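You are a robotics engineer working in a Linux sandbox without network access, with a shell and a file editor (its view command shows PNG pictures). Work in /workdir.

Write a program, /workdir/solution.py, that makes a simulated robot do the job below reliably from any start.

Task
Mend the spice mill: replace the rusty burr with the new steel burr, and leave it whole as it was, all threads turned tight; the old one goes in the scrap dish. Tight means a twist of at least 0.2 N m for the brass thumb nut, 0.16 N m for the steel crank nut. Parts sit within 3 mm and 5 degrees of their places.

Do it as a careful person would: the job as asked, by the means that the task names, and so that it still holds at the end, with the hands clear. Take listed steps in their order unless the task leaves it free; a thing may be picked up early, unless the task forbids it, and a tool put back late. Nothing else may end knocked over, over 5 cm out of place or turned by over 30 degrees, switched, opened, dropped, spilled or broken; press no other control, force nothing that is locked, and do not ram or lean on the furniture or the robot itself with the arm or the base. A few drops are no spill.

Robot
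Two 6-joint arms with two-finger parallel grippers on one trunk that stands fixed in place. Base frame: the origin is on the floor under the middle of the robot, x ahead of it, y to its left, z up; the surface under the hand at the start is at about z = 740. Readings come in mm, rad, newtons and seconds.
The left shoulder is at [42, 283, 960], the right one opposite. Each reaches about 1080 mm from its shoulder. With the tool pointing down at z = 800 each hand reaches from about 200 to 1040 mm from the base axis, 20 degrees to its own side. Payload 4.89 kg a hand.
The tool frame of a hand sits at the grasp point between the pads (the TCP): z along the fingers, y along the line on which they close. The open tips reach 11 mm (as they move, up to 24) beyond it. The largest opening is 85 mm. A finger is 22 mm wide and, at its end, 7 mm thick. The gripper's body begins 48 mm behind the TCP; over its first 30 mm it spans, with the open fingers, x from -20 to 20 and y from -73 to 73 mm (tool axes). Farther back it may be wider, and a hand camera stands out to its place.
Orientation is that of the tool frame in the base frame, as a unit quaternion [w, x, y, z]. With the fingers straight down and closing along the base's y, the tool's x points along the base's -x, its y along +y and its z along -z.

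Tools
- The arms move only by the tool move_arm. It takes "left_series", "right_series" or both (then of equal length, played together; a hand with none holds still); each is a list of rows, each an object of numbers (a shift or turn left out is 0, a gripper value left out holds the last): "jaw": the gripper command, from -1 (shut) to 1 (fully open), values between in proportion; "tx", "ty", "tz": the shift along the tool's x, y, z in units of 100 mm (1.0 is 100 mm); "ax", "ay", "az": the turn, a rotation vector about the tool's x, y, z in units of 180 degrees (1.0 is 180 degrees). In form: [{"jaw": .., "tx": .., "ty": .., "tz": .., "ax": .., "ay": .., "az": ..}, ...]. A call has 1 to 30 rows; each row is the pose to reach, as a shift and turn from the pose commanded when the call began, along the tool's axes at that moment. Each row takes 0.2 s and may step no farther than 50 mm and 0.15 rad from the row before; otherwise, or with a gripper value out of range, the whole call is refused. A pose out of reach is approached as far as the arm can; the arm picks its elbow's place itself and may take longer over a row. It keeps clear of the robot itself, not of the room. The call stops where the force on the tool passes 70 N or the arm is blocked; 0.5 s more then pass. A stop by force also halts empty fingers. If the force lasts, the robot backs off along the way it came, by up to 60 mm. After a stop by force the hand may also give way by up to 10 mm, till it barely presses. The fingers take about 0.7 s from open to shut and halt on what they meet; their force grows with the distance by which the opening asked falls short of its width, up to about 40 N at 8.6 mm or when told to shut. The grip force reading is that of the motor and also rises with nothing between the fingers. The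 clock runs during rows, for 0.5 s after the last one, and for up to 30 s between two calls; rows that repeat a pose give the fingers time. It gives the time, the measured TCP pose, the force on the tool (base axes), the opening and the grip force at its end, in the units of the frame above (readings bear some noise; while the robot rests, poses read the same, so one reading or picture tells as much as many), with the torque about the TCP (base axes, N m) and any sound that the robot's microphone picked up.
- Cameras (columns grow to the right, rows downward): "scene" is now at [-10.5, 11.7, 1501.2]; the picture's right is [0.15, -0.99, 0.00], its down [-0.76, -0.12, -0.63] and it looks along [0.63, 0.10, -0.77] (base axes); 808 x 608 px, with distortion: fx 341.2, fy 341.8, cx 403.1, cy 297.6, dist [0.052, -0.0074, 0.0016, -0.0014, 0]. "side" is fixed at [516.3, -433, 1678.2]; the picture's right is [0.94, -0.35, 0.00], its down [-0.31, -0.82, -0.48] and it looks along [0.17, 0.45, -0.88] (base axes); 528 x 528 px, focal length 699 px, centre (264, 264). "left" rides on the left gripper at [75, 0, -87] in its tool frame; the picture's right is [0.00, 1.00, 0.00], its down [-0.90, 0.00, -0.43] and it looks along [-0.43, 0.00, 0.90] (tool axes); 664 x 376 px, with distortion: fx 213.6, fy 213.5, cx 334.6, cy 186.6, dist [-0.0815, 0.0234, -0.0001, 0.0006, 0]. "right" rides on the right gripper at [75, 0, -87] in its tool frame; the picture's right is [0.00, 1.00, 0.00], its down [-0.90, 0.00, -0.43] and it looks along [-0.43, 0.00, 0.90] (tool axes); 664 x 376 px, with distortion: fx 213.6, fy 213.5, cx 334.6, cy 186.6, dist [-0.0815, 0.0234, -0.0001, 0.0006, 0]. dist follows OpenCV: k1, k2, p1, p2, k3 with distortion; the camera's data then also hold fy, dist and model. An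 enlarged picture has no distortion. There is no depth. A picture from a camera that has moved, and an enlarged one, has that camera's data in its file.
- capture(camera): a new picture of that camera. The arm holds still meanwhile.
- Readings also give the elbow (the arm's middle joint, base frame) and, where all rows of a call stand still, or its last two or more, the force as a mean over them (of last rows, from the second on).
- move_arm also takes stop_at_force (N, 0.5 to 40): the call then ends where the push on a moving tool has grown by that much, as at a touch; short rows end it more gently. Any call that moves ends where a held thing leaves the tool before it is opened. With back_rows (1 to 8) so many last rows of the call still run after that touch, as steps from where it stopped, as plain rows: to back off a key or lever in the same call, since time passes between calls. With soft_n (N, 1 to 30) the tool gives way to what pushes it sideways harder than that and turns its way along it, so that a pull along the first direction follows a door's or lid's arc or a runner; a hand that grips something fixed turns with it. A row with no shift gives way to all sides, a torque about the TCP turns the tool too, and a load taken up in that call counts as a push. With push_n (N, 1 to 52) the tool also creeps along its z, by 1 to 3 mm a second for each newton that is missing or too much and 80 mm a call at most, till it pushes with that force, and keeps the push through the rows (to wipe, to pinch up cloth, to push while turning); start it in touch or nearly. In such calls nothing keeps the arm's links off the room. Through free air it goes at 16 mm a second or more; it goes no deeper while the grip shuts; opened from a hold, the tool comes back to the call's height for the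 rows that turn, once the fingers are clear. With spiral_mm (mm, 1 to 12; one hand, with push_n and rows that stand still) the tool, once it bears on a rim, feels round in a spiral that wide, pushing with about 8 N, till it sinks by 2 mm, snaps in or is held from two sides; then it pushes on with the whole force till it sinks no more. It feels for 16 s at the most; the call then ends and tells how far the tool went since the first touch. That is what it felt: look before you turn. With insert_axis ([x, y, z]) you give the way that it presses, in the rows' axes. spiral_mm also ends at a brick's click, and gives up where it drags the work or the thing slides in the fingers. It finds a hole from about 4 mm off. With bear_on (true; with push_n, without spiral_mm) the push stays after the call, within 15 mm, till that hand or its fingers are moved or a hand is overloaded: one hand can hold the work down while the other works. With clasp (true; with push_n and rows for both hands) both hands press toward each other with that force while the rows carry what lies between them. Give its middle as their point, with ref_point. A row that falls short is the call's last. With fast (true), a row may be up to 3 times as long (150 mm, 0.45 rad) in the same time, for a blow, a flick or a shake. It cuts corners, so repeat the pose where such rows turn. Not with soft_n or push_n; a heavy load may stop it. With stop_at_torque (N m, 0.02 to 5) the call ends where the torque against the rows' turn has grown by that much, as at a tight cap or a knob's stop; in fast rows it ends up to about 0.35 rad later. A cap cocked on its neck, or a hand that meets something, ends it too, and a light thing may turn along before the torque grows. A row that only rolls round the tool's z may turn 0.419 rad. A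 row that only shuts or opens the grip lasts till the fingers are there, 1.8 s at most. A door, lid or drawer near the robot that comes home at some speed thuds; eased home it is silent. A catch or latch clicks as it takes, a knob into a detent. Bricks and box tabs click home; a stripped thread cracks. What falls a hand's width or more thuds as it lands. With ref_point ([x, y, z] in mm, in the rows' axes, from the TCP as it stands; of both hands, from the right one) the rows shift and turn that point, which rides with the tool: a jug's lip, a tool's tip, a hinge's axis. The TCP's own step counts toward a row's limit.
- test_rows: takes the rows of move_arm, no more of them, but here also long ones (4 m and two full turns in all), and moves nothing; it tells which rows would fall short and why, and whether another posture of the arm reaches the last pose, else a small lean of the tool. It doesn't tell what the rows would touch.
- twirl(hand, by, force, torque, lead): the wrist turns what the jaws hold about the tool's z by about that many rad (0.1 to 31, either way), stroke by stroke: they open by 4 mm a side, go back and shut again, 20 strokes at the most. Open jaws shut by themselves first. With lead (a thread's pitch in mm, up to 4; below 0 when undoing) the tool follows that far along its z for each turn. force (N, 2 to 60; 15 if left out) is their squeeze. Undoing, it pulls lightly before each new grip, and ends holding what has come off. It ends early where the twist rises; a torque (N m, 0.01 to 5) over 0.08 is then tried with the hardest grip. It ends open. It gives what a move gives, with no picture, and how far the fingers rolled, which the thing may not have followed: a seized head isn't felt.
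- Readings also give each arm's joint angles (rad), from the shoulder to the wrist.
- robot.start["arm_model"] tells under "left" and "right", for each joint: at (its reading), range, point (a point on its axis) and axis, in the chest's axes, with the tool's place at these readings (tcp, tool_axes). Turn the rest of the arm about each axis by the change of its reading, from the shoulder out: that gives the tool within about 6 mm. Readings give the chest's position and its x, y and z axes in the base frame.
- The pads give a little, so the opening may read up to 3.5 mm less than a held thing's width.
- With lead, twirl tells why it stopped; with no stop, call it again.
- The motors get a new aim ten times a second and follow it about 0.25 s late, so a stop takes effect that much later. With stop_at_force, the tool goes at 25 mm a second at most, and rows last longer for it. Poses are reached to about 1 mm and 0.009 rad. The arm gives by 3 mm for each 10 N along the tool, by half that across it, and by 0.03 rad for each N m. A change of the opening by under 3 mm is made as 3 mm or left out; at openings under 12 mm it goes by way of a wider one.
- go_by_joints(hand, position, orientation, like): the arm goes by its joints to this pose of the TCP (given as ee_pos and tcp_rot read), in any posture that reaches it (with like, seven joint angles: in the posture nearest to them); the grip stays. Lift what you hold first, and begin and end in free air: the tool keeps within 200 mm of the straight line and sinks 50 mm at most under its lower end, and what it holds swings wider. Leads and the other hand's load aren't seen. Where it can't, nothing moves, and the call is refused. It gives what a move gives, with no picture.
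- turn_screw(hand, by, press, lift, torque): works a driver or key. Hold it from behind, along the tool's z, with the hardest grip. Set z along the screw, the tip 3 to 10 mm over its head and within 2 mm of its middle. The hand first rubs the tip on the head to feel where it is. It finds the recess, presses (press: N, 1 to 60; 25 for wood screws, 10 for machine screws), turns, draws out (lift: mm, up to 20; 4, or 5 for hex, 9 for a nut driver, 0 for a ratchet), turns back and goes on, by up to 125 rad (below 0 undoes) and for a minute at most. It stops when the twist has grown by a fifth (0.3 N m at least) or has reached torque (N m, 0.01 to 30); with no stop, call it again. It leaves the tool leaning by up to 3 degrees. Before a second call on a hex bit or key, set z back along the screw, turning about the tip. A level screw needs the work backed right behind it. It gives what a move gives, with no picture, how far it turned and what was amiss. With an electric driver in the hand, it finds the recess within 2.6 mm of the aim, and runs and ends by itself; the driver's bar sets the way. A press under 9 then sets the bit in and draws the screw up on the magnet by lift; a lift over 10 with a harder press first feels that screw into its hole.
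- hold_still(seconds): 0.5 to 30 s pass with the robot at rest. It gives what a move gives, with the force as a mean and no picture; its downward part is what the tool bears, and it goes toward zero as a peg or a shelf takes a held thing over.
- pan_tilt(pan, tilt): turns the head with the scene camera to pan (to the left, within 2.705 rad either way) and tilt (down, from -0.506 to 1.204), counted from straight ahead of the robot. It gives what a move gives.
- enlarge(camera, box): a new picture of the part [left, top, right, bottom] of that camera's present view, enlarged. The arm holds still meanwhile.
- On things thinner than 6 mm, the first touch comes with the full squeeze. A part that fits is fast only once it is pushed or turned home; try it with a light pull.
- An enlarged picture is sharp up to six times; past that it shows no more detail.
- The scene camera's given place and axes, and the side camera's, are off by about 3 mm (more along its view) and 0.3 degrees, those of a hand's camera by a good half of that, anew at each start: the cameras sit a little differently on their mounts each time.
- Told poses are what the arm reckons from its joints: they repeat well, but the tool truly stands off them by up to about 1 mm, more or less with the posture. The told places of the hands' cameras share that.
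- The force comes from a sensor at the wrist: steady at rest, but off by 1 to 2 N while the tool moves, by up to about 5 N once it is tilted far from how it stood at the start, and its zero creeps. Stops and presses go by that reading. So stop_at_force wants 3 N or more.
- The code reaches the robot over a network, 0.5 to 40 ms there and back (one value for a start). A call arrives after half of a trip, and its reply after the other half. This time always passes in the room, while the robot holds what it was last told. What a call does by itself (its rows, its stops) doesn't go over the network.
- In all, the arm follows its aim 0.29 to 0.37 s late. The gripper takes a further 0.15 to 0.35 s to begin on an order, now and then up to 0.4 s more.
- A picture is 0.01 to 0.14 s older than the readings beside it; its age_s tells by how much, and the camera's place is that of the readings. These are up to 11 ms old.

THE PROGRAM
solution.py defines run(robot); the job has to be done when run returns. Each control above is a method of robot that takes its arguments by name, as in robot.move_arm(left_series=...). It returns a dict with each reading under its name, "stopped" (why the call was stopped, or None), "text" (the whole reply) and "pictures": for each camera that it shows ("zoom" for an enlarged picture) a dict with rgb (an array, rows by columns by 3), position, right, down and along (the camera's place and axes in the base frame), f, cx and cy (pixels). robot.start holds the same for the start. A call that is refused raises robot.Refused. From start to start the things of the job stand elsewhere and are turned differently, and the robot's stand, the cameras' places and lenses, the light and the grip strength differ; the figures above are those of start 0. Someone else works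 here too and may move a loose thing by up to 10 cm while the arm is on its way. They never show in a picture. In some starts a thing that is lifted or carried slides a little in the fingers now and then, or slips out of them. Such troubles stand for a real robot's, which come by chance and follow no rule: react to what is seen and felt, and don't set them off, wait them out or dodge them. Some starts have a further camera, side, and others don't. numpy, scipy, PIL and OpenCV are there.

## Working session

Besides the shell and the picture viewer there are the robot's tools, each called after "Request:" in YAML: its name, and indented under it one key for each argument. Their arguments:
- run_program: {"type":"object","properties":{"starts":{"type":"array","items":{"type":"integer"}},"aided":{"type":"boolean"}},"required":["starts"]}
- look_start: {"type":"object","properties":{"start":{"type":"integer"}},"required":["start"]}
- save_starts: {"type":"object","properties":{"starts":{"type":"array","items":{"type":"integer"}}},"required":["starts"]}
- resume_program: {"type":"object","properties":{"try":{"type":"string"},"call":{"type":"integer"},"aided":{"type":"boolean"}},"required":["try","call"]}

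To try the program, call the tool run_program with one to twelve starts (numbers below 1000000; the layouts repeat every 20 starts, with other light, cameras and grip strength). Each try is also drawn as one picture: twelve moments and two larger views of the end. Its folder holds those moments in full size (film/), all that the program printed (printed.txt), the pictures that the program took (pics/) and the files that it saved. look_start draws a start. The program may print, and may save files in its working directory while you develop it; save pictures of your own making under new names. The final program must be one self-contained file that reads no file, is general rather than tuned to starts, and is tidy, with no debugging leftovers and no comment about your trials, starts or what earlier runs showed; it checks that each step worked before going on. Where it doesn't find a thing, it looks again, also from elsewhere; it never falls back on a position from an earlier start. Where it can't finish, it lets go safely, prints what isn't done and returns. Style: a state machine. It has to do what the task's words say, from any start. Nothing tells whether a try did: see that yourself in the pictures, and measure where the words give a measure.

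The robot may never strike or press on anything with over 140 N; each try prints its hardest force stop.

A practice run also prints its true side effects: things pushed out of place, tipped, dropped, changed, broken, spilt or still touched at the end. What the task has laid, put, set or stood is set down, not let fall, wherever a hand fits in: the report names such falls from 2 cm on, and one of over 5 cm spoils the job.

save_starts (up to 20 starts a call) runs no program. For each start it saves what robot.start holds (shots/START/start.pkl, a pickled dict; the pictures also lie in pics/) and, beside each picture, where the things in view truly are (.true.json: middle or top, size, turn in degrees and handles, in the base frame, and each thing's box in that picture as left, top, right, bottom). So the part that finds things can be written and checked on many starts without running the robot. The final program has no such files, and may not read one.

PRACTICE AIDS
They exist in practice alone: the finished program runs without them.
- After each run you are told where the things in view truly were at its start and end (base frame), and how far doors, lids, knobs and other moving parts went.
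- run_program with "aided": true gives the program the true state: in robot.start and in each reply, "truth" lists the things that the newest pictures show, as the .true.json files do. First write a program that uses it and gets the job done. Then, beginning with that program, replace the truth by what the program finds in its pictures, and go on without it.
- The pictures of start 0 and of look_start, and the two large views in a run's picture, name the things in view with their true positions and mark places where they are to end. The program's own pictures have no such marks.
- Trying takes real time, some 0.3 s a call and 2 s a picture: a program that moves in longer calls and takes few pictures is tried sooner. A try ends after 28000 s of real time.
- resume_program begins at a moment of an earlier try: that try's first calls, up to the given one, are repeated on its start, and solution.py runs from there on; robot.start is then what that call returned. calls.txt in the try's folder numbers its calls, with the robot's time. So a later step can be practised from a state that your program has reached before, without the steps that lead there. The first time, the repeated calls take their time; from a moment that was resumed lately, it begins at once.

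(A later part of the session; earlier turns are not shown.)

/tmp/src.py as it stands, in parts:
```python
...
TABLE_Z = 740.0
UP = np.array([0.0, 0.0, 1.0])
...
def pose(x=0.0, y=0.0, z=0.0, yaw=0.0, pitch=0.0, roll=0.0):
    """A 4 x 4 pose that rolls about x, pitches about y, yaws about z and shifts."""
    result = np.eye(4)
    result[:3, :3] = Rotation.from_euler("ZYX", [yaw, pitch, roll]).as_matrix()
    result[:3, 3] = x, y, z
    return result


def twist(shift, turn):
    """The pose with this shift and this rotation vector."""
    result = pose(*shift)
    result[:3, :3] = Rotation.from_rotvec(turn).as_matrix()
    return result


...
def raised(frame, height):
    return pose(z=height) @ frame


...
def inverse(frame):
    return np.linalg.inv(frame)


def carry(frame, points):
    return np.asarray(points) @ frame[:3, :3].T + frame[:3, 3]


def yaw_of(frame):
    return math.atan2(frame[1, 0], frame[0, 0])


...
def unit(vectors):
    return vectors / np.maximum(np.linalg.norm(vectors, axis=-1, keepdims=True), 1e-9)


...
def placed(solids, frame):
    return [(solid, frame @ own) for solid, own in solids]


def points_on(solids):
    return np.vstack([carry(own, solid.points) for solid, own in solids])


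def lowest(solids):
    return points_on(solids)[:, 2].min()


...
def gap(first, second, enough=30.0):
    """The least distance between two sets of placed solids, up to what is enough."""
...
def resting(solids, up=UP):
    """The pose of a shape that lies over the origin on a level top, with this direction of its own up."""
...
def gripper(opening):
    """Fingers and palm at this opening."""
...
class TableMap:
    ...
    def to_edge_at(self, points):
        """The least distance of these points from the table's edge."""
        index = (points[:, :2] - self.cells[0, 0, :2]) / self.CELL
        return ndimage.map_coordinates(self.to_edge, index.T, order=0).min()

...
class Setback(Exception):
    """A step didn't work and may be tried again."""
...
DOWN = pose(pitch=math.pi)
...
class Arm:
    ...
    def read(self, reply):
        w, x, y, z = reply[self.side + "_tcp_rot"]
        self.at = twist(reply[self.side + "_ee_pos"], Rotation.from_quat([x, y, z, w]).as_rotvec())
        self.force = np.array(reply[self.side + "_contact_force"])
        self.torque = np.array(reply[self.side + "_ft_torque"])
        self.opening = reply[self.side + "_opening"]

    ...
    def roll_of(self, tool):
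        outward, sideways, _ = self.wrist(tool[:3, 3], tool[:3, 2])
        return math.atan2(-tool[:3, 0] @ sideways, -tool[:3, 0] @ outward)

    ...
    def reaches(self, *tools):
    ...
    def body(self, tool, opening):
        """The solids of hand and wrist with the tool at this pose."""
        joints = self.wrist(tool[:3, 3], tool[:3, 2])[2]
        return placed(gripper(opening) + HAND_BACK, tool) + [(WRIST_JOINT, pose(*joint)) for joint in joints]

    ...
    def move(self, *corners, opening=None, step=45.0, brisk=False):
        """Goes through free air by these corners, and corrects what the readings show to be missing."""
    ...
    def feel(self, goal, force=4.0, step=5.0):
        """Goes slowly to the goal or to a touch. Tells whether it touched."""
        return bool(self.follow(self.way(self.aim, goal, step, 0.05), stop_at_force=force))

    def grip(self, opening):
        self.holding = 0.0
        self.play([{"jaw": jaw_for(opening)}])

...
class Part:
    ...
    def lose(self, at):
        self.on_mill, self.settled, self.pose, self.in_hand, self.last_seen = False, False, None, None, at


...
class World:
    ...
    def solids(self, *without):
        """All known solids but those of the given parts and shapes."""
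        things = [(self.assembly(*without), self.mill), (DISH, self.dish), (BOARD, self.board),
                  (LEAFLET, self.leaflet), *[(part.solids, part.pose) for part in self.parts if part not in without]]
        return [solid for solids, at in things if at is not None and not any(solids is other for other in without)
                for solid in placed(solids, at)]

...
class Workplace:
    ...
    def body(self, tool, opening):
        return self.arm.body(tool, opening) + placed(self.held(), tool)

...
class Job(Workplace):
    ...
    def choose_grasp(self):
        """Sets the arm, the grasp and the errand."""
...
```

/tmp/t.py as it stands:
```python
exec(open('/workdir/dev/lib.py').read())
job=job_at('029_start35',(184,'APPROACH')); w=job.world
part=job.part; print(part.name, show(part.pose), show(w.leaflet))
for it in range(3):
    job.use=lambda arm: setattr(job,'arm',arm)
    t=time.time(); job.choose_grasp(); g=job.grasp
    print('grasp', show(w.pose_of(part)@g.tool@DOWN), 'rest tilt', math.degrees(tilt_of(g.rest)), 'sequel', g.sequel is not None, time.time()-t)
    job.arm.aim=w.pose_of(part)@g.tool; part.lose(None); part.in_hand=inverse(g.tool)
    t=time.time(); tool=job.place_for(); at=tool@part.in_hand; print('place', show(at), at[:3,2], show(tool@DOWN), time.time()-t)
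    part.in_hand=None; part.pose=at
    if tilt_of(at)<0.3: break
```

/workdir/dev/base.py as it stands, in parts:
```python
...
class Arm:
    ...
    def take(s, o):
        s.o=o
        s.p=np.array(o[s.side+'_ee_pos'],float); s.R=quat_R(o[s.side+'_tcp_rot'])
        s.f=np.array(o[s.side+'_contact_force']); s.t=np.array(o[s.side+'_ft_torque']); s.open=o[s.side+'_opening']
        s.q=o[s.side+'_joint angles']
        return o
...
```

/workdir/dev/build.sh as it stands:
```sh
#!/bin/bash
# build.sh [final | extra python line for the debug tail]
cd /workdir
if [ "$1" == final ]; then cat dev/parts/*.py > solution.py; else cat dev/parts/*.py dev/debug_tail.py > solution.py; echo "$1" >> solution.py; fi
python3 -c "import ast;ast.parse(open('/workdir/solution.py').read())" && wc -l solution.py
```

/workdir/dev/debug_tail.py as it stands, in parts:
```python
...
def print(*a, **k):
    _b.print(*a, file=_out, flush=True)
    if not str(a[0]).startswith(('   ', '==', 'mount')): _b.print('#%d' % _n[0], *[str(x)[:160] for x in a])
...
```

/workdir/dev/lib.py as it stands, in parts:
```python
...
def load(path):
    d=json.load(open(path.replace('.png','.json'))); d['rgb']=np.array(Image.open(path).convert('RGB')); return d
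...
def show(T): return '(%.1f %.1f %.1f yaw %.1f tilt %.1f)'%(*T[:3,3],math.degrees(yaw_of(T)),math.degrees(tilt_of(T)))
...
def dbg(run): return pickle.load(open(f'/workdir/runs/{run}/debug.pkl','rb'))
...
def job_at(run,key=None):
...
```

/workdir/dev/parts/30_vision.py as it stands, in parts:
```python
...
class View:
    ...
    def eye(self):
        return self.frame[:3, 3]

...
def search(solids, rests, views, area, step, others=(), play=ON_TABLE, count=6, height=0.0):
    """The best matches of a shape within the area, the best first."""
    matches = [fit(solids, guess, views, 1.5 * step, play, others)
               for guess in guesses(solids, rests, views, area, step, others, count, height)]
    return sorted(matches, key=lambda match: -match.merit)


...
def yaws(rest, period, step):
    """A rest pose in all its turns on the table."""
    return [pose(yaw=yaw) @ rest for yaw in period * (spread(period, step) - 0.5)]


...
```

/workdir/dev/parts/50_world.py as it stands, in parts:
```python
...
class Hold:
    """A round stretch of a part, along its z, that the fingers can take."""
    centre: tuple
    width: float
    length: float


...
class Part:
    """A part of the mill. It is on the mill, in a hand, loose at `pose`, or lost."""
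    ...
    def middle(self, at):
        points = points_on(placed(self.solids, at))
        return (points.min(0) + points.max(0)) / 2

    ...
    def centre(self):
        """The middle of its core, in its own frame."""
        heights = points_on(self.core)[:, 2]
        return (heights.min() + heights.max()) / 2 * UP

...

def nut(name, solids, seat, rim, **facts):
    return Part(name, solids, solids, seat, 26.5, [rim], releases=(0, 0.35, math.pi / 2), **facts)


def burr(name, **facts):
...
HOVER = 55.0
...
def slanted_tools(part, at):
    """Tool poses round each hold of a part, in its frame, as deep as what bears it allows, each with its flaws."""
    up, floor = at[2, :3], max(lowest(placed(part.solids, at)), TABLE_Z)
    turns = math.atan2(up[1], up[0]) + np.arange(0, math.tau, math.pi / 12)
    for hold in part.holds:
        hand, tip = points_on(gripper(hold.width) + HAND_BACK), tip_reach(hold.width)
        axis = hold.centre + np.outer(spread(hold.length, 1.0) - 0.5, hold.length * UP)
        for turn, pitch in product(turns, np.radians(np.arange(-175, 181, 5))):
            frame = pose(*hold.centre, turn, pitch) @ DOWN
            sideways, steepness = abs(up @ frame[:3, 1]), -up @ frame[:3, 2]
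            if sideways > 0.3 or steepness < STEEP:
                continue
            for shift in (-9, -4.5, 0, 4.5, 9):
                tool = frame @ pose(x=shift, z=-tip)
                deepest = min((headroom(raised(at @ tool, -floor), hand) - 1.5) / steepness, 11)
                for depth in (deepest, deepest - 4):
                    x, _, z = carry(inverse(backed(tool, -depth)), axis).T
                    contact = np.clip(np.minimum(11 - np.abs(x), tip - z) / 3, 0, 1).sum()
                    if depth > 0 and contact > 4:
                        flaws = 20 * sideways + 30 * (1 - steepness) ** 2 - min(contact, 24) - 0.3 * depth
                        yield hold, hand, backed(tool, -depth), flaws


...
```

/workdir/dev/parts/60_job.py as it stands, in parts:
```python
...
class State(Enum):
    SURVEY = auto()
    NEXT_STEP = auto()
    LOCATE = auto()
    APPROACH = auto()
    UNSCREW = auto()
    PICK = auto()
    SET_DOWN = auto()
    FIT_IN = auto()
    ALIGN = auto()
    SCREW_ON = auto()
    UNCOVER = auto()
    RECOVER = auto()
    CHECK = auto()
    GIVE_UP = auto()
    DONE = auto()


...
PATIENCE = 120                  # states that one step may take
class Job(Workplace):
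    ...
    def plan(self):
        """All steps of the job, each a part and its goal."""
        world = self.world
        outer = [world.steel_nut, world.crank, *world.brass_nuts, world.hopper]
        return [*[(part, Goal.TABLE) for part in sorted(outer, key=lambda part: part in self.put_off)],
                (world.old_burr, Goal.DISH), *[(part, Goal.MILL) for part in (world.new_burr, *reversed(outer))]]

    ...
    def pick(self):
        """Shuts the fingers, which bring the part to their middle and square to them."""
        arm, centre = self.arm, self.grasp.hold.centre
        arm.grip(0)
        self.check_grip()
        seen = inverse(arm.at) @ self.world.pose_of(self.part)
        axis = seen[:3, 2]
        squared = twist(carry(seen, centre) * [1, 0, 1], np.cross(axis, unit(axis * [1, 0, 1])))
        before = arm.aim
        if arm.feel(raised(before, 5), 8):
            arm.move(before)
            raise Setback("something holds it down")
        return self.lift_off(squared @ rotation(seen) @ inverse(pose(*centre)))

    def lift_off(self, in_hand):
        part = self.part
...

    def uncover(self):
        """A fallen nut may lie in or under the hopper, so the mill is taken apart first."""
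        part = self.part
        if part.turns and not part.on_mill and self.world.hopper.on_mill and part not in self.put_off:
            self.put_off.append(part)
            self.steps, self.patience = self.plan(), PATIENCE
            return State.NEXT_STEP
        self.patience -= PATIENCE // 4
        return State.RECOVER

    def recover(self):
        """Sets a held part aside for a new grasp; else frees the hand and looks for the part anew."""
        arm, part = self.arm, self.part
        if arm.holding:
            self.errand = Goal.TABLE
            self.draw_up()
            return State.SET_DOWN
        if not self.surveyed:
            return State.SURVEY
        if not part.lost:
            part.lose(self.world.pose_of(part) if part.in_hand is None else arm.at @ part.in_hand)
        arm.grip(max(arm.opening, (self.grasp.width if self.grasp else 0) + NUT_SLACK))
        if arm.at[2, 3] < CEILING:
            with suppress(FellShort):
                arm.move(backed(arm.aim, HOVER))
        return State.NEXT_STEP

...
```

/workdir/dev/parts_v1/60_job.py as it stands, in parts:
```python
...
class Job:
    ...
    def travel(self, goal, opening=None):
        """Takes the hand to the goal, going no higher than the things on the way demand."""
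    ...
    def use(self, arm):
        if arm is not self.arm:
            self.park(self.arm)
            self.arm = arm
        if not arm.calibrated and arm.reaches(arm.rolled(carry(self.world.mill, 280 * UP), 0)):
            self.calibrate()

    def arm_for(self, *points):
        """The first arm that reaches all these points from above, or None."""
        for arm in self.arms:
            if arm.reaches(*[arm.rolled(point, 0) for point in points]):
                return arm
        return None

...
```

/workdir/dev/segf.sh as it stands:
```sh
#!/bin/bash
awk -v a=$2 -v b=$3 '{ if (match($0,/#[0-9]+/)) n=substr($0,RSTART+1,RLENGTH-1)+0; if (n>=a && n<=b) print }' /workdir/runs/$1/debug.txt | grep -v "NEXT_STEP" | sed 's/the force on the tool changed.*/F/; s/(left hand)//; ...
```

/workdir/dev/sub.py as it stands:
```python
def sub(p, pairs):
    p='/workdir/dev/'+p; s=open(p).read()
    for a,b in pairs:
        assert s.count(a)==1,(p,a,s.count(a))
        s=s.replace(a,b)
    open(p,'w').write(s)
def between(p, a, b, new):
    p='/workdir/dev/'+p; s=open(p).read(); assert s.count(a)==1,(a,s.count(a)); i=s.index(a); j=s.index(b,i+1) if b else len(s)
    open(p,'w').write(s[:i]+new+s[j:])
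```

```bash
cd /workdir; dev/segf.sh 032_start50 44 75 200 | grep -v "^ fit" | head -30; echo ...; dev/segf.sh 032_start50 318 340 200 | grep -v "^ fit"; echo ...; dev/segf.sh 032_start50 548 565 200| grep -v "^ fit"
```

```text
 #44 175s l rows 1 {'saf': 4.0} (624.7 115.9 955.7 y141.4 t0.1) w 2.75 F [-0.7 0. -1. ] Tz 0.00 op 27.5 
 #45 176s l rows 1 {'saf': 4.0} (624.8 115.8 959.5 y141.4 t0.1) w 2.75 F [-0.3 -0.1 -1.2] Tz -0.01 op 27.5 
== SET_DOWN steel crank nut #46 177s cpu 121
 SOUND heard: thud
 #47 179s l rows 6 (685.1 314.1 985.1 y123.8 t0.5) w 2.11 F [-0.6 -0.1 -0.1] Tz 0.01 op 0.0 row 6 : the held thing left the tool; the commanded p
steel crank nut: it slipped out of the fingers
== RECOVER steel crank nut #47 179s cpu 122
 #48 180s l rows 1 (685.1 314.2 985.1 y123.8 t0.4) w 2.11 F [-0.5 -0.7 0.1] Tz 0.01 op 36.8 
== LOCATE steel crank nut #49 181s cpu 122
 search_part 14s ['(623.3 224.2 750.7 y34.8 t50.8) 0.42/0.41', '(605.4 223.7 773.4 y31.6 t124.8) 0.42/0.41', '(636.4 465.9 748.7 y-15.4 t48.7) 0.38/0.36'] pics [51, 53, 55]
 search_part 6s ['(614.3 224.9 754.1 y-160.3 t91.3) 0.75/0.71', '(614.4 224.9 754.0 y29.9 t91.3) 0.74/0.70', '(597.9 217.6 753.8 y-151.3 t88.7) 0.53/0.47'] pics [58, 60, 62]
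 examined (623.3 224.2 750.7 y34.8 t50.8) -> (614.3 224.9 754.1 y-160.3 t91.3) 0.75/0.71
 HUNT steel crank nut 27s (614.3 224.9 754.1 y-160.3 t91.3) middle [607. 221. 754.] mill [624. 116.] TRUE []
== APPROACH crank #62 208s cpu 142
 grasp left TABLE (624.5 115.8 933.6 y-2.5 t0.0) w 31 rest tilt 0 place lean 0
 #66 220s l rows 7 {'saf': 6} (624.6 116.1 933.7 y-2.4 t0.0) w 0.24 F [-0.4 -0.4 0.8] Tz 0.01 op 46.1 
== PICK crank #66 220s cpu 142
 #67 222s l rows 1 (624.7 116.0 933.6 y-2.4 t0.0) w 0.24 F [-0.1 -0.5 0.9] Tz 0.02 op 30.7 
 #68 222s l rows 1 {'saf': 8} (624.6 116.0 938.4 y-2.4 t0.0) w 0.24 F [-0.2 0.1 -1. ] Tz 0.00 op 30.7 
== SET_DOWN crank #70 227s cpu 142
 held crank d [-0.92 -0.64 1. ] turn [-0.03 -2.9 0.45] sup 0.74 pic 73 
 #74 235s l rows 8 {'saf': 4.0} (837.4 397.8 773.8 y-33.4 t0.1) w -0.72 F [-0.4 -0.1 -0.7] Tz 0.01 op 30.7 
 #75 236s l rows 8 {'saf': 4.0} (837.4 397.7 765.1 y-33.4 t0.4) w -0.72 F [-0.6 -0.3 1.4] Tz 0.01 op 30.7 row 6 : F
...
 #318 802s l rows 8 {'saf': 6} (836.9 397.5 764.5 y-32.6 t0.3) w -0.71 F [-0.1 -0.6 0.6] Tz 0.01 op 46.4 
== PICK crank #318 802s cpu 211
 #319 804s l rows 1 (836.9 397.5 764.7 y-32.6 t0.3) w -0.71 F [ 0.1 -0.2 0.8] Tz 0.01 op 30.7 
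 #320 805s l rows 1 {'saf': 8} (837.0 397.7 769.4 y-32.6 t0.3) w -0.71 F [-0.4 0.3 -1.7] Tz 0.01 op 30.7 
== FIT_IN crank #321 806s cpu 211
 held crank d [ 0.31 -0.82 -0.91] turn [ 0.01 -0.58 0.71] sup 0.77 pic 323 
 #325 813s l rows 8 {'saf': 4.0} (626.2 114.4 944.0 y-91.8 t0.4) w -1.31 F [-0.7 0. 1.6] Tz 0.02 op 30.7 row 7 : F
 held crank d [-0.76 -0.02 0.7 ] turn [ 0.02 -0.83 -0.22] sup 0.76 pic 326 
 #327 818s l rows 3 {'push_n': 6, 'spiral_mm': 4} (625.5 116.2 933.1 y-91.8 t0.8) w -1.31 F [-0.5 0.4 0.5] Tz 0.01 op 30.7 row 3 : it sank and bears again, or is held from two 
 #328 819s l rows 2 {'saf': 4.0} (625.5 116.2 933.1 y-91.8 t0.8) w -1.31 F [-0.3 0. 0.7] Tz 0.01 op 30.7 row 2 : F
 #330 825s l rows 1 (624.9 117.0 934.2 y-1.6 t1.4) w 0.25 F [-0.1 -0.8 0. ] Tz 0.02 op 42.9 
== ALIGN crank #331 826s cpu 212
== APPROACH steel crank nut #332 826s cpu 212
steel crank nut: no hand has room to grasp it
== UNCOVER steel crank nut #332 826s cpu 226
== APPROACH crank #332 826s cpu 226
 grasp left TABLE (623.8 116.0 933.6 y-2.8 t0.0) w 31 rest tilt 0 place lean 0
 #336 845s l rows 8 {'saf': 6} (624.4 115.9 933.7 y-2.7 t0.0) w 0.24 F [-0.1 -0.1 0.3] Tz 0.04 op 46.1 
== PICK crank #336 845s cpu 226
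 #337 847s l rows 1 (624.3 116.0 933.7 y-2.7 t0.0) w 0.24 F [-0.4 0.5 0.3] Tz 0.02 op 30.7 
 #338 848s l rows 1 {'saf': 8} (624.3 116.4 938.5 y-2.7 t0.1) w 0.24 F [ 0.6 -0.4 -1.5] Tz 0.01 op 30.7 
== SET_DOWN crank #340 853s cpu 226
 held crank d [ 0.65 -0.41 0.12] turn [ 0. -4.51 -0.21] sup 0.76 pic 343 
...
 #549 1366s l rows 1 (625.8 116.8 934.2 y-2.3 t2.8) w 0.23 F [-0.2 -0.7 -0.2] Tz 0.03 op 42.9 
== ALIGN crank #551 1368s cpu 271
== APPROACH steel crank nut #552 1368s cpu 272
steel crank nut: no hand has room to grasp it
== UNCOVER steel crank nut #552 1368s cpu 285
== RECOVER steel crank nut #552 1368s cpu 285
 #553 1382s l rows 1 (629.2 118.5 989.5 y-2.8 t2.8) w 0.22 F [-0.1 -0.7 -0.1] Tz 0.04 op 42.9 
== LOCATE steel crank nut #554 1384s cpu 285
 search_part 7s ['(614.9 225.1 752.9 y-159.5 t90.6) 0.74/0.71', '(614.9 225.1 752.9 y21.0 t90.6) 0.73/0.71', '(598.5 217.5 752.7 y-158.9 t89.4) 0.53/0.47'] pics [557, 559, 561]
 examined (614.3 224.9 754.1 y-160.3 t91.3) -> (614.9 225.1 752.9 y-165.6 t90.6) 0.74/0.71
 HUNT steel crank nut 8s (614.9 225.1 752.9 y-165.6 t90.6) middle [608. 221. 753.] mill [624. 116.] TRUE []
== APPROACH steel crank nut #561 1392s cpu 293
steel crank nut: no hand has room to grasp it
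== UNCOVER steel crank nut #561 1392s cpu 304
== RECOVER steel crank nut #561 1392s cpu 304
 #562 1411s l rows 1 (551.2 241.7 847.6 y-85.5 t0.1) w -1.40 F [-1. -0.5 -0.6] Tz 0.04 op 84.7 
== LOCATE steel crank nut #563 1412s cpu 304
 search_part 7s ['(614.8 225.4 752.9 y-159.0 t90.7) 0.68/0.66', '(598.2 217.8 753.0 y-151.6 t89.6) 0.49/0.44', '(608.3 217.1 746.8 y150.9 t37.5) 0.45/0.43'] pics [566, 568, 570]
 examined (614.9 225.1 752.9 y-165.6 t90.6) -> (614.8 225.4 752.9 y-159.0 t90.7) 0.68/0.66
 HUNT steel crank nut 7s (614.8 225.4 752.9 y-159.0 t90.7) middle [608. 222. 753.] mill [624. 116.] TRUE []
```

View /workdir/runs/032_start50/film.png

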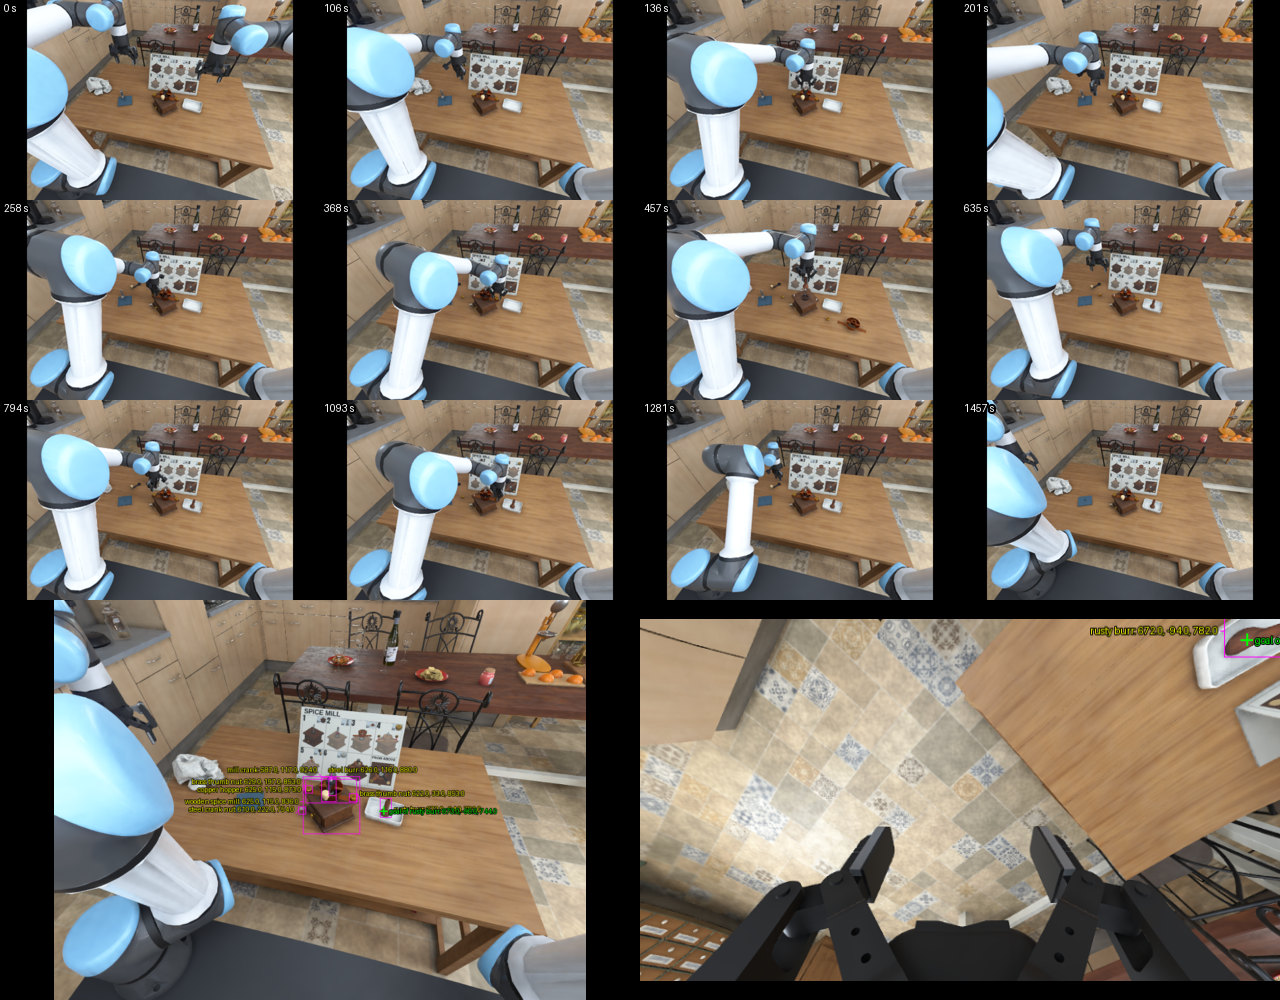

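```bash
cd /workdir && cat dev/t28.py | head -40; cat > /tmp/e2.py <<'EOF'
exec(open('/workdir/dev/sub.py').read())
sub('parts/50_world.py', [
('''    """A round stretch of a part, along its z, that the fingers can take."""
    centre: tuple
    width: float
    length: float
''', '''    """A round stretch of a part, along its z, that the fingers can take across or by its end faces."""
    centre: tuple
    width: float
    length: float
    by_faces: bool = False
'''),
('''def nut(name, solids, seat, rim, **facts):
    return Part(name, solids, solids, seat, 26.5, [rim], releases''', '''def nut(name, solids, seat, rim, **facts):
    height = rim.centre[2] + rim.length / 2
    faces = Hold((0, 0, height / 2), height, height, by_faces=True)
    return Part(name, solids, solids, seat, 26.5, [rim, faces], releases'''),
('''        for turn, pitch in product(turns, np.radians(np.arange(-175, 181, 5))):
            frame = pose(*hold.centre, turn, pitch) @ DOWN
''', '''        sides = [pose(roll=side * math.pi / 2) for side in (1, -1)] if hold.by_faces else [pose(yaw=t) for t in turns]
        for side, pitch in product(sides, np.radians(np.arange(-175, 181, 5))):
            frame = pose(*hold.centre) @ side @ pose(pitch=pitch) @ DOWN
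'''),
])
sub('parts/60_job.py', [('''        arm, centre = self.arm, self.grasp.hold.centre
        arm.grip(0)''', '''        arm, hold = self.arm, self.grasp.hold
        arm.grip(0)'''),
('''        squared = twist(carry(seen, centre) * [1, 0, 1], np.cross(axis, unit(axis * [1, 0, 1])))
''', '''        square_axis = unit(axis * ([0, 1, 0] if hold.by_faces else [1, 0, 1]))
        squared = twist(carry(seen, hold.centre) * [1, 0, 1], np.cross(axis, square_axis))
'''), ("inverse(pose(*centre)))\n\n    def lift_off", "inverse(pose(*hold.centre)))\n\n    def lift_off")])
EOF
python3 /tmp/e2.py && sed -i "s/job_at('029_start35',(184,'APPROACH'))/job_at('032_start50',(332,'APPROACH'))/" /tmp/t.py && python3 /tmp/t.py
```

```text
exec(open('/workdir/dev/lib.py').read())
for run,state,P in pickle.load(open('dev/onmill.pkl','rb')):
    job=job_at(run,state); part=job.part; w=job.world; part.lose(None); part.pose=P; job.use=lambda arm: setattr(job,'arm',arm)
    t=time.time()
    try:
        job.choose_grasp(); g=job.grasp; T=P@g.tool
        print(run,part.name,show(P),'->',job.arm.side,job.errand.name,show(T@DOWN),'w',g.width,'rest %.0f'%math.degrees(tilt_of(g.rest)),'room %.1f'%room_for(w,job.arm,part,g),'%.0fs'%(time.time()-t))
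    except Setback as e: print(run,part.name,show(P),e,'%.0fs'%(time.time()-t))Traceback (most recent call last):
  File "/tmp/t.py", line 3, in <module>
    part=job.part; print(part.name, show(part.pose), show(w.leaflet))
                                    ~~~~^^^^^^^^^^^
  File "<string>", line 30, in show
TypeError: 'NoneType' object is not subscriptable
```

```bash
cd /workdir && sed -i "s/job_at('032_start50',(332,'APPROACH'))/job_at('032_start50',(561,'APPROACH'))/" /tmp/t.py && python3 /tmp/t.py; nproc
```

```text
steel crank nut (614.9 225.1 752.9 yaw -165.6 tilt 90.6) (885.3 88.3 740.0 yaw -88.9 tilt 0.0)
grasp (602.5 234.7 767.9 yaw -65.2 tilt 30.1) rest tilt 90.63713387840174 sequel True 8.995492458343506
place (540.8 -71.1 753.5 yaw -157.1 tilt 90.6) [-0.83 -0.55 -0.01] (527.1 -63.4 768.5 yaw -56.7 tilt 30.1) 0.833451509475708
grasp (522.1 -83.6 767.4 yaw 33.6 tilt 30.6) rest tilt 0.0 sequel False 0.5120456218719482
place (535.0 -75.0 740.0 yaw -123.7 tilt 0.0) [0. 0. 1.] (527.1 -86.8 762.4 yaw -123.9 tilt 60.0) 0.49646973609924316
2
```

```bash
cd /workdir && cat > dev/t30.py <<'EOF'
# grasp planner coverage for parts that lie against things
exec(open('/workdir/dev/lib.py').read())
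seed=int(sys.argv[1]); N=int(sys.argv[2]); rng=np.random.default_rng(seed); fails=[]
only=sys.argv[3].split(',') if len(sys.argv)>3 else None
ATT={'nut':[0,math.pi,math.pi/2,math.pi/2],'crank':[0,'side','over'],'burr':[1.697],'hopper':[0,math.pi,'side']}
for it in range(N):
    run='032_start%d'%rng.integers(39,50); d=dbg(run)
    kind=rng.choice(only or ['nut','nut','nut','crank','burr','hopper'])
    keys=[k for k in d['states'] if k[1]=='SET_DOWN']
    idx={'nut':rng.choice([0,2,3]),'crank':1,'hopper':4,'burr':5}[kind]
    job=job_at(run,keys[idx]); w=job.world; part=job.part; job.use=lambda arm: setattr(job,'arm',arm); part.lose(None)
    a=ATT[kind][rng.integers(len(ATT[kind]))]
    if kind=='crank' and a=='side': up=unit(np.array([-0.03,rng.choice([-1,1]),0.12]))
    elif kind=='crank' and a=='over': up=unit(np.array([-0.3,0,-0.95]))
    elif a=='side': up=pose(yaw=rng.choice([0,math.pi]),pitch=1.85)[:3,2]
    else: up=pose(yaw=rng.uniform(0,6.28),pitch=a)[:3,2]
    rest=pose(yaw=rng.uniform(0,6.28))@resting(part.solids,up)
    name=rng.choice(['mill','mill','mill','dish','leaflet','board']); T=getattr(w,name)
    if T is None: continue
    b=rng.uniform(0,6.28) if name!='leaflet' else yaw_of(T)-math.pi/2+rng.uniform(-1.1,1.1)
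    u=np.array([math.cos(b),math.sin(b),0]); others=w.solids(); P=None
    for r in np.arange(260 if name=='leaflet' else 200,40,-1.5):
        Q=pose(*(T[:3,3]+r*u))@rest
        if gap(placed(part.solids,Q),others,3)<1.0: break
        P=Q
    if P is None or w.table.to_edge_at(P[None,:3,3])<20: continue
    part.pose=P; t=time.time()
    try:
        job.choose_grasp(); g=job.grasp
        print('ok  ',kind,a if isinstance(a,str) else '%.1f'%a,name,'%.0fs'%(time.time()-t),flush=True)
    except Setback as e:
        print('FAIL',kind,a if isinstance(a,str) else '%.1f'%a,name,run,show(P),'rel',show(inverse(T)@P),'%.0fs'%(time.time()-t),flush=True); fails.append((run,keys[idx],P))
pickle.dump(fails,open('/tmp/fails%d.pkl'%seed,'wb'))
EOF
(timeout 560 python3 dev/t30.py 1 90 > /tmp/c1.txt 2>&1 & timeout 560 python3 dev/t30.py 2 90 > /tmp/c2.txt 2>&1; wait); cat /tmp/c1.txt /tmp/c2.txt | awk '{print $1,$2,$3,$4}' | sort | uniq -c | awk '$2=="ok"{n+=$1;next}{print}END{print n" ok"}'; grep -h FAIL /tmp/c1.txt /tmp/c2.txt | cut -c1-190
```

```text
      1 FAIL burr 1.7 dish
      2 FAIL burr 1.7 mill
      1 FAIL crank side dish
      1 FAIL crank side leaflet
      1 FAIL hopper side leaflet
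      1 FAIL hopper side mill
      1 FAIL nut 1.6 mill
      1 FAIL nut 3.1 mill
87 ok
FAIL nut 3.1 mill 032_start42 (299.6 33.6 754.0 yaw -166.8 tilt 180.0) rel (-56.2 67.0 14.0 yaw 160.9 tilt 180.0) 15s
FAIL burr 1.7 dish 032_start44 (724.7 -183.7 758.1 yaw -44.7 tilt 97.2) rel (107.1 -56.6 18.1 yaw 16.4 tilt 97.2) 23s
FAIL nut 1.6 mill 032_start42 (290.6 -35.3 753.7 yaw -152.3 tilt 90.0) rel (-100.7 13.5 13.7 yaw 175.4 tilt 90.0) 13s
FAIL crank side dish 032_start45 (772.7 -211.6 755.6 yaw -158.2 tilt 83.2) rel (29.5 -128.8 15.6 yaw 146.0 tilt 83.2) 80s
FAIL hopper side mill 032_start49 (370.1 138.3 793.9 yaw -112.6 tilt 106.0) rel (-14.5 144.5 53.9 yaw -132.0 tilt 106.0) 62s
FAIL burr 1.7 mill 032_start44 (610.5 109.3 758.3 yaw 144.8 tilt 97.2) rel (88.7 -45.5 18.3 yaw 111.3 tilt 97.2) 20s
FAIL hopper side leaflet 032_start44 (813.8 142.2 793.9 yaw -21.5 tilt 106.0) rel (13.9 -132.7 53.9 yaw 61.1 tilt 106.0) 33s
FAIL crank side leaflet 032_start45 (701.2 156.7 755.6 yaw -35.2 tilt 83.2) rel (-115.6 -175.5 15.6 yaw 48.2 tilt 83.2) 52s
FAIL burr 1.7 mill 032_start46 (411.3 184.2 758.3 yaw 103.5 tilt 97.2) rel (1.4 131.3 18.3 yaw 92.2 tilt 97.2) 17s
```

```bash
cd /workdir && cat > /tmp/e3.py <<'EOF'
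exec(open('/workdir/dev/sub.py').read())
s=open('/workdir/dev/parts/50_world.py').read()
s+='''

def drag_for(world, arm, part):
    """A pose of the shut hand with its tips at a loose part's middle, and a way from there into the open."""
    solids, others = placed(part.solids, part.pose), world.solids(part)
    bearings = yaws(np.eye(4), math.tau, 0.4)
    way = max((45 * bearing[:3, 0] for bearing in bearings),
              key=lambda way: sum(gap(placed(solids, pose(*share * way)), others) / share for share in (0.2, 0.5, 1)))
    hand, options = points_on(gripper(0)), []
    for bearing, lean, roll in product(bearings, (0, 0.25, 0.5, 0.75, 1.0), yaws(DOWN, math.tau, math.pi / 2)):
        turn = bearing @ pose(pitch=lean) @ roll
        points = carry(turn, hand)
        tip = points[points[:, 2] < points[:, 2].min() + 0.5].mean(0)
        tool = pose(*carry(part.pose, part.centre) - tip) @ turn
        path = raised(tool, HOVER), tool, pose(*way) @ tool
        if arm.reaches(*path):
            room = min(gap(arm.body(tool, 0), others, 12) for tool in path)
            if room > 1.5:
                options.append((room - 10 * lean - abs(arm.roll_of(tool)), tool))
    if not options:
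        raise Setback("no finger has room to draw it out")
    return max(options, key=lambda option: option[0])[1], way
'''
open('/workdir/dev/parts/50_world.py','w').write(s)
sub('parts/60_job.py', [("    UNCOVER = auto()\n", "    UNCOVER = auto()\n    DRAG = auto()\n")])
between('parts/60_job.py', '''    def uncover(self):''', '''    def recover(self):''', '''    def uncover(self):
        """Chooses how to get at a part. A fallen nut may lie in or under the hopper, which then comes off first."""
        part = self.part
        is_low = part.pose is not None and lowest(placed(part.solids, part.pose)) < TABLE_Z + 15
        if part.turns and not (is_low or part.on_mill or part in self.put_off) and self.world.hopper.on_mill:
            self.put_off.append(part)
            self.steps, self.patience = self.plan(), PATIENCE
            return State.NEXT_STEP
        self.patience -= PATIENCE // 5
        return State.DRAG if is_low else State.RECOVER

    def drag(self):
        """Sets the shut fingers on a part that lies too close to something, and draws it into the open."""
        part, at = self.part, self.part.pose
        self.use(self.arm_for(part.middle(at) + 100 * UP))
        arm = self.arm
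        tool, way = drag_for(self.world, arm, part)
        self.travel(raised(tool, HOVER), 0)
        arm.feel(tool, step=3.0)
        part.lose(pose(*way) @ at)
        arm.feel(pose(*way) @ arm.aim, 10)
        arm.move(raised(arm.aim, HOVER))
        return State.NEXT_STEP

''')
EOF
python3 /tmp/e3.py && grep -n "def yaws" -A6 dev/parts/30_vision.py && cat > dev/t31.py <<'EOF'
exec(open('/workdir/dev/lib.py').read())
for f in sorted(glob.glob('/tmp/fails*.pkl')):
  for run,key,P in pickle.load(open(f,'rb')):
    job=job_at(run,key); w=job.world; part=job.part; part.lose(None); part.pose=P; t=time.time()
    try: tool,way=drag_for(w,job.arm,part); print(run,part.name,show(P),show(tool@DOWN),way,'%.0fs'%(time.time()-t))
    except Setback as e: print(run,part.name,e)
EOF
ls /tmp/fails*; cat > /tmp/mk.py <<'EOF'
exec(open('/workdir/dev/lib.py').read())
import re
out=[]
for l in open('/tmp/c1.txt').readlines()+open('/tmp/c2.txt').readlines():
    if l.startswith('FAIL'):
        p=l.split(); kind=p[1]; run=p[4]; x,y,z,yaw,tilt=map(float,re.search(r'\((\S+) (\S+) (\S+) yaw (\S+) tilt (\S+)\)',l).groups())
        if kind not in('nut','burr'): continue
        d=dbg(run); keys=[k for k in d['states'] if k[1]=='SET_DOWN']
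        print(l[:60])
EOF

```

```text
259:def yaws(rest, period, step):
260-    """A rest pose in all its turns on the table."""
261-    return [pose(yaw=yaw) @ rest for yaw in period * (spread(period, step) - 0.5)]
262-
263-
264-def colour_at(views, points, others=()):
265-    """The middle colour of these points as logarithms of red, green and blue, or None if none is in sight."""ls: cannot access '/tmp/fails*': No such file or directory
```

```bash
cd /workdir && python3 - <<'EOF'
s=open('dev/t30.py').read()
s=s.replace("fails.append((run,keys[idx],P))","fails.append((run,keys[idx],P)); pickle.dump(fails,open('/tmp/fails%d.pkl'%seed,'wb'))")
open('dev/t30.py','w').write(s)
EOF
(nohup timeout 1200 python3 dev/t30.py 1 90 > /tmp/c1.txt 2>&1 &) ; (nohup timeout 1200 python3 dev/t30.py 2 90 > /tmp/c2.txt 2>&1 &); dev/build.sh "_RESUME=('032_start50',561,'APPROACH')"
```

```text
2229 solution.py
```

Request:
resume_program:
  try: "032_start50"
  call: 561

```text
start 50: the program ran to its end; ended at 1570 s after 79 calls; force stops 0; side effects: none; picture: runs/033_start50/film.png
truly, at the start (base frame, mm): wooden spice mill middle [626.0, 115.0, 836.0], turned -137.0 degrees; steel burr middle [649.0, 474.0, 786.0], turned 121.0 degrees; copper hopper middle [626.0, 115.0, 873.0], turned -92.0 degrees; mill crank middle [587.0, 117.0, 925.0], turned 178.0 degrees; brass thumb nut middle [629.0, 197.0, 853.0], turned -137.0 degrees; brass thumb nut middle [623.0, 33.0, 853.0], turned -137.0 degrees; steel crank nut middle [626.0, 115.0, 927.0], turned -137.0 degrees; rusty burr middle [626.0, 115.0, 880.0], turned 178.0 degrees; spice scrap top [673.0, -90.0, 744.0], turned -99.0 degrees; scrap dish middle [673.0, -90.0, 752.0], turned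 -99.0 degrees; spare part board middle [618.0, 442.0, 750.0], turned -68.0 degrees; spice mill drawer middle [610.0, 133.0, 774.0], slid to 0.0 (shut 0.0, open 70.0)
truly, at the end (base frame, mm): wooden spice mill middle [625.0, 115.0, 836.0], turned -138.0 degrees; steel burr middle [626.0, 115.0, 880.0], turned 178.0 degrees; copper hopper middle [625.0, 114.0, 873.0], turned -93.0 degrees; mill crank middle [587.0, 117.0, 925.0], turned 178.0 degrees; brass thumb nut middle [629.0, 197.0, 853.0], turned 168.0 degrees; brass thumb nut middle [622.0, 33.0, 853.0], turned 131.0 degrees; steel crank nut middle [625.0, 115.0, 927.0], turned -136.0 degrees; rusty burr middle [672.0, -94.0, 782.0], turned 80.0 degrees; spice scrap top [673.0, -90.0, 744.0], turned -99.0 degrees
truly, parts that move: spice mill drawer slides from 0 (shut) to 70 (open) mm: 0 at the start, 0 to 0 on the way, 0 at the end
#640 The mill is mended.
#640 END real 114s sim 1570s
```

```bash
cd /workdir && dev/segf.sh 033_start50 561 600 170 | grep -v "^ fit" | head -40; dev/build.sh "_RESUME=('032_start50',561,'APPROACH')
_n0=nut
def nut(*a,**k):
    p=_n0(*a,**k); p.holds=p.holds[:1]; return p"
```

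```text
== APPROACH steel crank nut #561 0s cpu 1
 grasp left TABLE (602.5 234.7 767.9 y-65.2 t30.1) w 14.0 rest tilt 91 place lean 30
 #565 1405s l rows 8 {'saf': 6} (602.5 234.5 768.0 y-64.7 t30.0) w -1.19 F [-1.8 0.5 0.4] Tz 0.15 op 29.3 
== PICK steel crank nut #565 1405s cpu 9
 #566 1407s l rows 1 (602.4 234.5 768.0 y-64.7 t30.0) w -1.19 F [-1.9 0.6 0.4] Tz 0.15 op 13.9 
 #567 1408s l rows 1 {'saf': 8} (602.1 234.2 772.9 y-64.7 t30.0) w -1.19 F [-1.5 0.4 -0.7] Tz 0.13 op 13.9 
== SET_DOWN steel crank nut #568 1409s cpu 9
 held steel crank nut d [ 0. -0.67 -0.81] turn [-0.01 0. -0.32] sup 0.71 pic 571 
 #572 1418s l rows 8 {'saf': 4.0} (527.6 -63.3 776.8 y-56.9 t30.2) w -0.41 F [-1.7 0.9 -0.7] Tz 0.11 op 13.9 
 #573 1420s l rows 8 {'saf': 4.0} (527.9 -63.8 767.8 y-56.9 t30.1) w -0.41 F [-1.3 1. 0.2] Tz 0.10 op 13.9 row 6 : F
 #574 1421s l rows 1 (527.9 -63.7 767.8 y-56.9 t30.2) w -0.41 F [-1.6 1.2 0.2] Tz 0.10 op 26.4 
== LOCATE steel crank nut #575 1422s cpu 11
 search_part 7s ['(540.9 -71.3 753.3 y-141.3 t90.6) 0.67/0.61', '(531.7 -75.5 740.0 y-178.5 t26.0) 0.42/0.39', '(533.6 -75.4 752.1 y-124.2 t110.4) 0.41/0.38'] pics [577, 
 examined (540.6 -71.3 753.4 y-176.1 t90.4) -> (540.9 -71.3 753.4 y-169.1 t90.6) 0.67/0.62
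 HUNT steel crank nut 6s (540.9 -71.3 753.4 y-169.1 t90.6) middle [534. -76. 753.] mill [624. 116.] TRUE []
== APPROACH steel crank nut #581 1428s cpu 19
 grasp left TABLE (522.0 -83.7 767.4 y33.1 t30.6) w 27.5 rest tilt 0 place lean 60
 #585 1441s l rows 7 {'saf': 6} (522.0 -83.9 767.7 y33.1 t30.5) w 1.36 F [-2. 1.2 -1.3] Tz -0.13 op 42.3 
== PICK steel crank nut #585 1441s cpu 20
 #586 1443s l rows 1 (521.9 -83.9 767.7 y32.8 t30.6) w 1.35 F [-1.7 1.5 -1. ] Tz -0.14 op 26.7 
 #587 1444s l rows 1 {'saf': 8} (521.7 -83.7 771.6 y32.9 t30.5) w 1.36 F [-2. 0.8 -1.6] Tz -0.11 op 26.7 
== SET_DOWN steel crank nut #588 1446s cpu 20
 held steel crank nut d [-1.23 -0.63 0.09] turn [-0.01 -0.53 -0.34] sup 0.77 pic 591 
 #592 1455s l rows 8 {'saf': 4.0} (527.0 -87.4 770.0 y-124.3 t59.8) w -0.98 F [-2.2 1.3 -1.1] Tz -0.28 op 26.7 
 #593 1457s l rows 8 {'saf': 4.0} (527.1 -87.4 762.3 y-124.3 t59.8) w -0.98 F [-2.7 0.8 -0.4] Tz -0.32 op 26.7 row 6 : F
 #594 1458s l rows 1 (527.0 -86.6 762.8 y-124.3 t59.8) w -0.98 F [-1.9 0.5 -0.7] Tz -0.21 op 40.0 
== APPROACH steel crank nut #596 1460s cpu 21
 grasp left MILL (533.9 -74.7 766.5 y-33.6 t0.0) w 27.5 rest tilt 0 place lean 0
 #600 1467s l rows 7 {'saf': 6} (534.1 -74.0 766.8 y-33.4 t0.2) w 0.03 F [-0.8 -0.6 0.3] Tz 0.05 op 43.2 
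== PICK steel crank nut #600 1467s cpu 22
2232 solution.py
```

Request:
resume_program:
  try: "032_start50"
  call: 561

```text
start 50: the program ran to its end; ended at 1586 s after 49 calls; force stops 0; side effects: none; picture: runs/034_start50/film.png
truly, at the start (base frame, mm): wooden spice mill middle [626.0, 115.0, 836.0], turned -137.0 degrees; steel burr middle [649.0, 474.0, 786.0], turned 121.0 degrees; copper hopper middle [626.0, 115.0, 873.0], turned -92.0 degrees; mill crank middle [587.0, 117.0, 925.0], turned 178.0 degrees; brass thumb nut middle [629.0, 197.0, 853.0], turned -137.0 degrees; brass thumb nut middle [623.0, 33.0, 853.0], turned -137.0 degrees; steel crank nut middle [626.0, 115.0, 927.0], turned -137.0 degrees; rusty burr middle [626.0, 115.0, 880.0], turned 178.0 degrees; spice scrap top [673.0, -90.0, 744.0], turned -99.0 degrees; scrap dish middle [673.0, -90.0, 752.0], turned -99.0 degrees; spare part board middle [618.0, 442.0, 750.0], turned -68.0 degrees; spice mill drawer middle [610.0, 133.0, 774.0], slid to 0.0 (shut 0.0, open 70.0)
truly, at the end (base frame, mm): wooden spice mill middle [625.0, 115.0, 836.0], turned -137.0 degrees; steel burr middle [626.0, 116.0, 880.0], turned 178.0 degrees; copper hopper middle [625.0, 115.0, 873.0], turned -93.0 degrees; mill crank middle [587.0, 117.0, 924.0], turned 178.0 degrees; brass thumb nut middle [629.0, 197.0, 853.0], turned 168.0 degrees; brass thumb nut middle [622.0, 33.0, 853.0], turned 131.0 degrees; steel crank nut middle [609.0, 224.0, 754.0], turned -65.0 degrees; rusty burr middle [672.0, -94.0, 782.0], turned 80.0 degrees; spice scrap top [673.0, -90.0, 744.0], turned -99.0 degrees; spare part board middle [618.0, 442.0, 750.0], turned -68.0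 degrees
truly, parts that move: spice mill drawer slides from 0 (shut) to 70 (open) mm: 0 at the start, 0 to 0 on the way, 0 at the end
#561 steel crank nut: no hand has room to grasp it
#584 steel crank nut: no hand has room to grasp it
#608 steel crank nut: no hand has room to grasp it
#610 Stopped: no hand has room to grasp it
#610 Not done: steel crank nut fitted to the mill
#610 END real 194s sim 1586s
```

```bash
cd /workdir && dev/segf.sh 034_start50 561 610 190 | grep -v "^ fit" | head -30; cat /tmp/c1.txt /tmp/c2.txt | wc -l; python3 dev/t31.py
```

```text
== APPROACH steel crank nut #561 0s cpu 1
steel crank nut: no hand has room to grasp it
== UNCOVER steel crank nut #561 0s cpu 13
== DRAG steel crank nut #561 0s cpu 13
 #563 1426s l rows 19 {'saf': 4.0} (607.3 231.3 791.1 y25.2 t42.8) w 0.29 F [-1.1 -0.6 1.5] Tz 0.17 op 0.0 row 17 : F
 #564 1428s l rows 10 {'saf': 10} (582.3 269.5 791.3 y25.2 t42.8) w 0.20 F [-1.1 -1.3 0.5] Tz 0.15 op 0.0 
== LOCATE steel crank nut #565 1429s cpu 28
 search_part 3s [] pics [567, 569, 571]
 examined (589.9 262.5 752.9 y-165.6 t90.6) -> (589.5 259.8 748.9 y24.1 t77.3) 0.06/0.04
 search_part 21s ['(615.6 223.9 743.4 y17.0 t45.3) 0.53/0.48', '(604.8 220.3 757.6 y18.0 t102.5) 0.49/0.48', '(604.6 219.4 754.8 y-160.4 t123.1) 0.44/0.42'] pics [573, 575, 577]
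 search_part 7s ['(614.7 225.2 753.5 y-159.7 t91.0) 0.73/0.71', '(598.2 217.5 753.4 y-159.7 t89.1) 0.52/0.47', '(613.3 220.2 745.2 y148.9 t43.4) 0.42/0.39'] pics [580, 582, 584]
 examined (615.6 223.9 743.4 y17.0 t45.3) -> (614.7 225.2 753.5 y-159.7 t91.0) 0.73/0.71
 HUNT steel crank nut 44s (614.7 225.2 753.5 y-159.7 t91.0) middle [608. 221. 753.] mill [624. 116.] TRUE []
== APPROACH steel crank nut #584 1474s cpu 61
steel crank nut: no hand has room to grasp it
== UNCOVER steel crank nut #584 1474s cpu 74
== DRAG steel crank nut #584 1474s cpu 74
 #587 1512s l rows 19 {'saf': 4.0} (607.0 232.7 791.2 y25.0 t42.8) w 0.28 F [-1.2 -0.7 2. ] Tz 0.17 op 0.0 row 17 : F
 #588 1514s l rows 10 {'saf': 10} (582.0 269.6 791.7 y25.0 t42.8) w 0.19 F [-1.1 -1.1 0.5] Tz 0.14 op 0.0 
== LOCATE steel crank nut #589 1516s cpu 88
 search_part 3s [] pics [591, 593, 595]
 examined (589.7 262.6 753.5 y-159.7 t91.0) -> (589.1 261.2 756.6 y24.3 t87.3) 0.07/0.06
 search_part 21s ['(615.9 224.9 741.8 y17.9 t47.6) 0.56/0.50', '(612.6 232.0 753.7 y45.8 t99.0) 0.58/0.36', '(668.8 421.4 730.5 y-163.4 t68.3) 0.46/0.45'] pics [597, 599, 601]
 search_part 8s ['(613.8 227.1 753.7 y-159.6 t90.6) 0.74/0.70', '(613.8 227.1 753.7 y17.8 t90.7) 0.73/0.70', '(597.4 219.4 753.7 y-159.9 t89.0) 0.52/0.47'] pics [604, 606, 608]
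 examined (615.9 224.9 741.8 y17.9 t47.6) -> (613.8 227.1 753.7 y-159.6 t90.6) 0.74/0.70
 HUNT steel crank nut 45s (613.8 227.1 753.7 y-159.6 t90.6) middle [607. 223. 754.] mill [624. 116.] TRUE []
== APPROACH steel crank nut #608 1560s cpu 123
steel crank nut: no hand has room to grasp it
== UNCOVER steel crank nut #608 1560s cpu 137
== GIVE_UP steel crank nut #608 1560s cpu 137
117
032_start42 steel crank nut no finger has room to draw it out
032_start44 rusty burr (724.7 -183.7 758.1 yaw -44.7 tilt 97.2) (748.8 -160.3 780.1 yaw -32.8 tilt 14.3) [ 25.   -37.42   0.  ] 4s
032_start42 steel crank nut no finger has room to draw it out
032_start45 crank (772.7 -211.6 755.6 yaw -158.2 tilt 83.2) (772.2 -202.2 782.6 yaw -7.5 tilt 28.6) [ 37.42 -25.     0.  ] 2s
032_start49 hopper (370.1 138.3 793.9 yaw -112.6 tilt 106.0) (358.5 110.3 809.7 yaw -33.7 tilt 0.0) [-37.42  25.     0.  ] 10s
032_start44 rusty burr (610.5 109.3 758.3 yaw 144.8 tilt 97.2) (606.7 72.8 779.0 yaw -110.1 tilt 43.0) [44.14 -8.78  0.  ] 14s
032_start44 hopper (813.8 142.2 793.9 yaw -21.5 tilt 106.0) (842.0 131.1 809.7 yaw -11.2 tilt 0.0) [-44.14  -8.78   0.  ] 10s
032_start45 crank (701.2 156.7 755.6 yaw -35.2 tilt 83.2) (704.3 161.1 780.7 yaw -33.7 tilt 0.0) [-44.14  -8.78   0.  ] 13s
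032_start46 rusty burr (411.3 184.2 758.3 yaw 103.5 tilt 97.2) (443.5 166.7 779.0 yaw -42.6 tilt 43.0) [25.   37.42  0.  ] 14s
```

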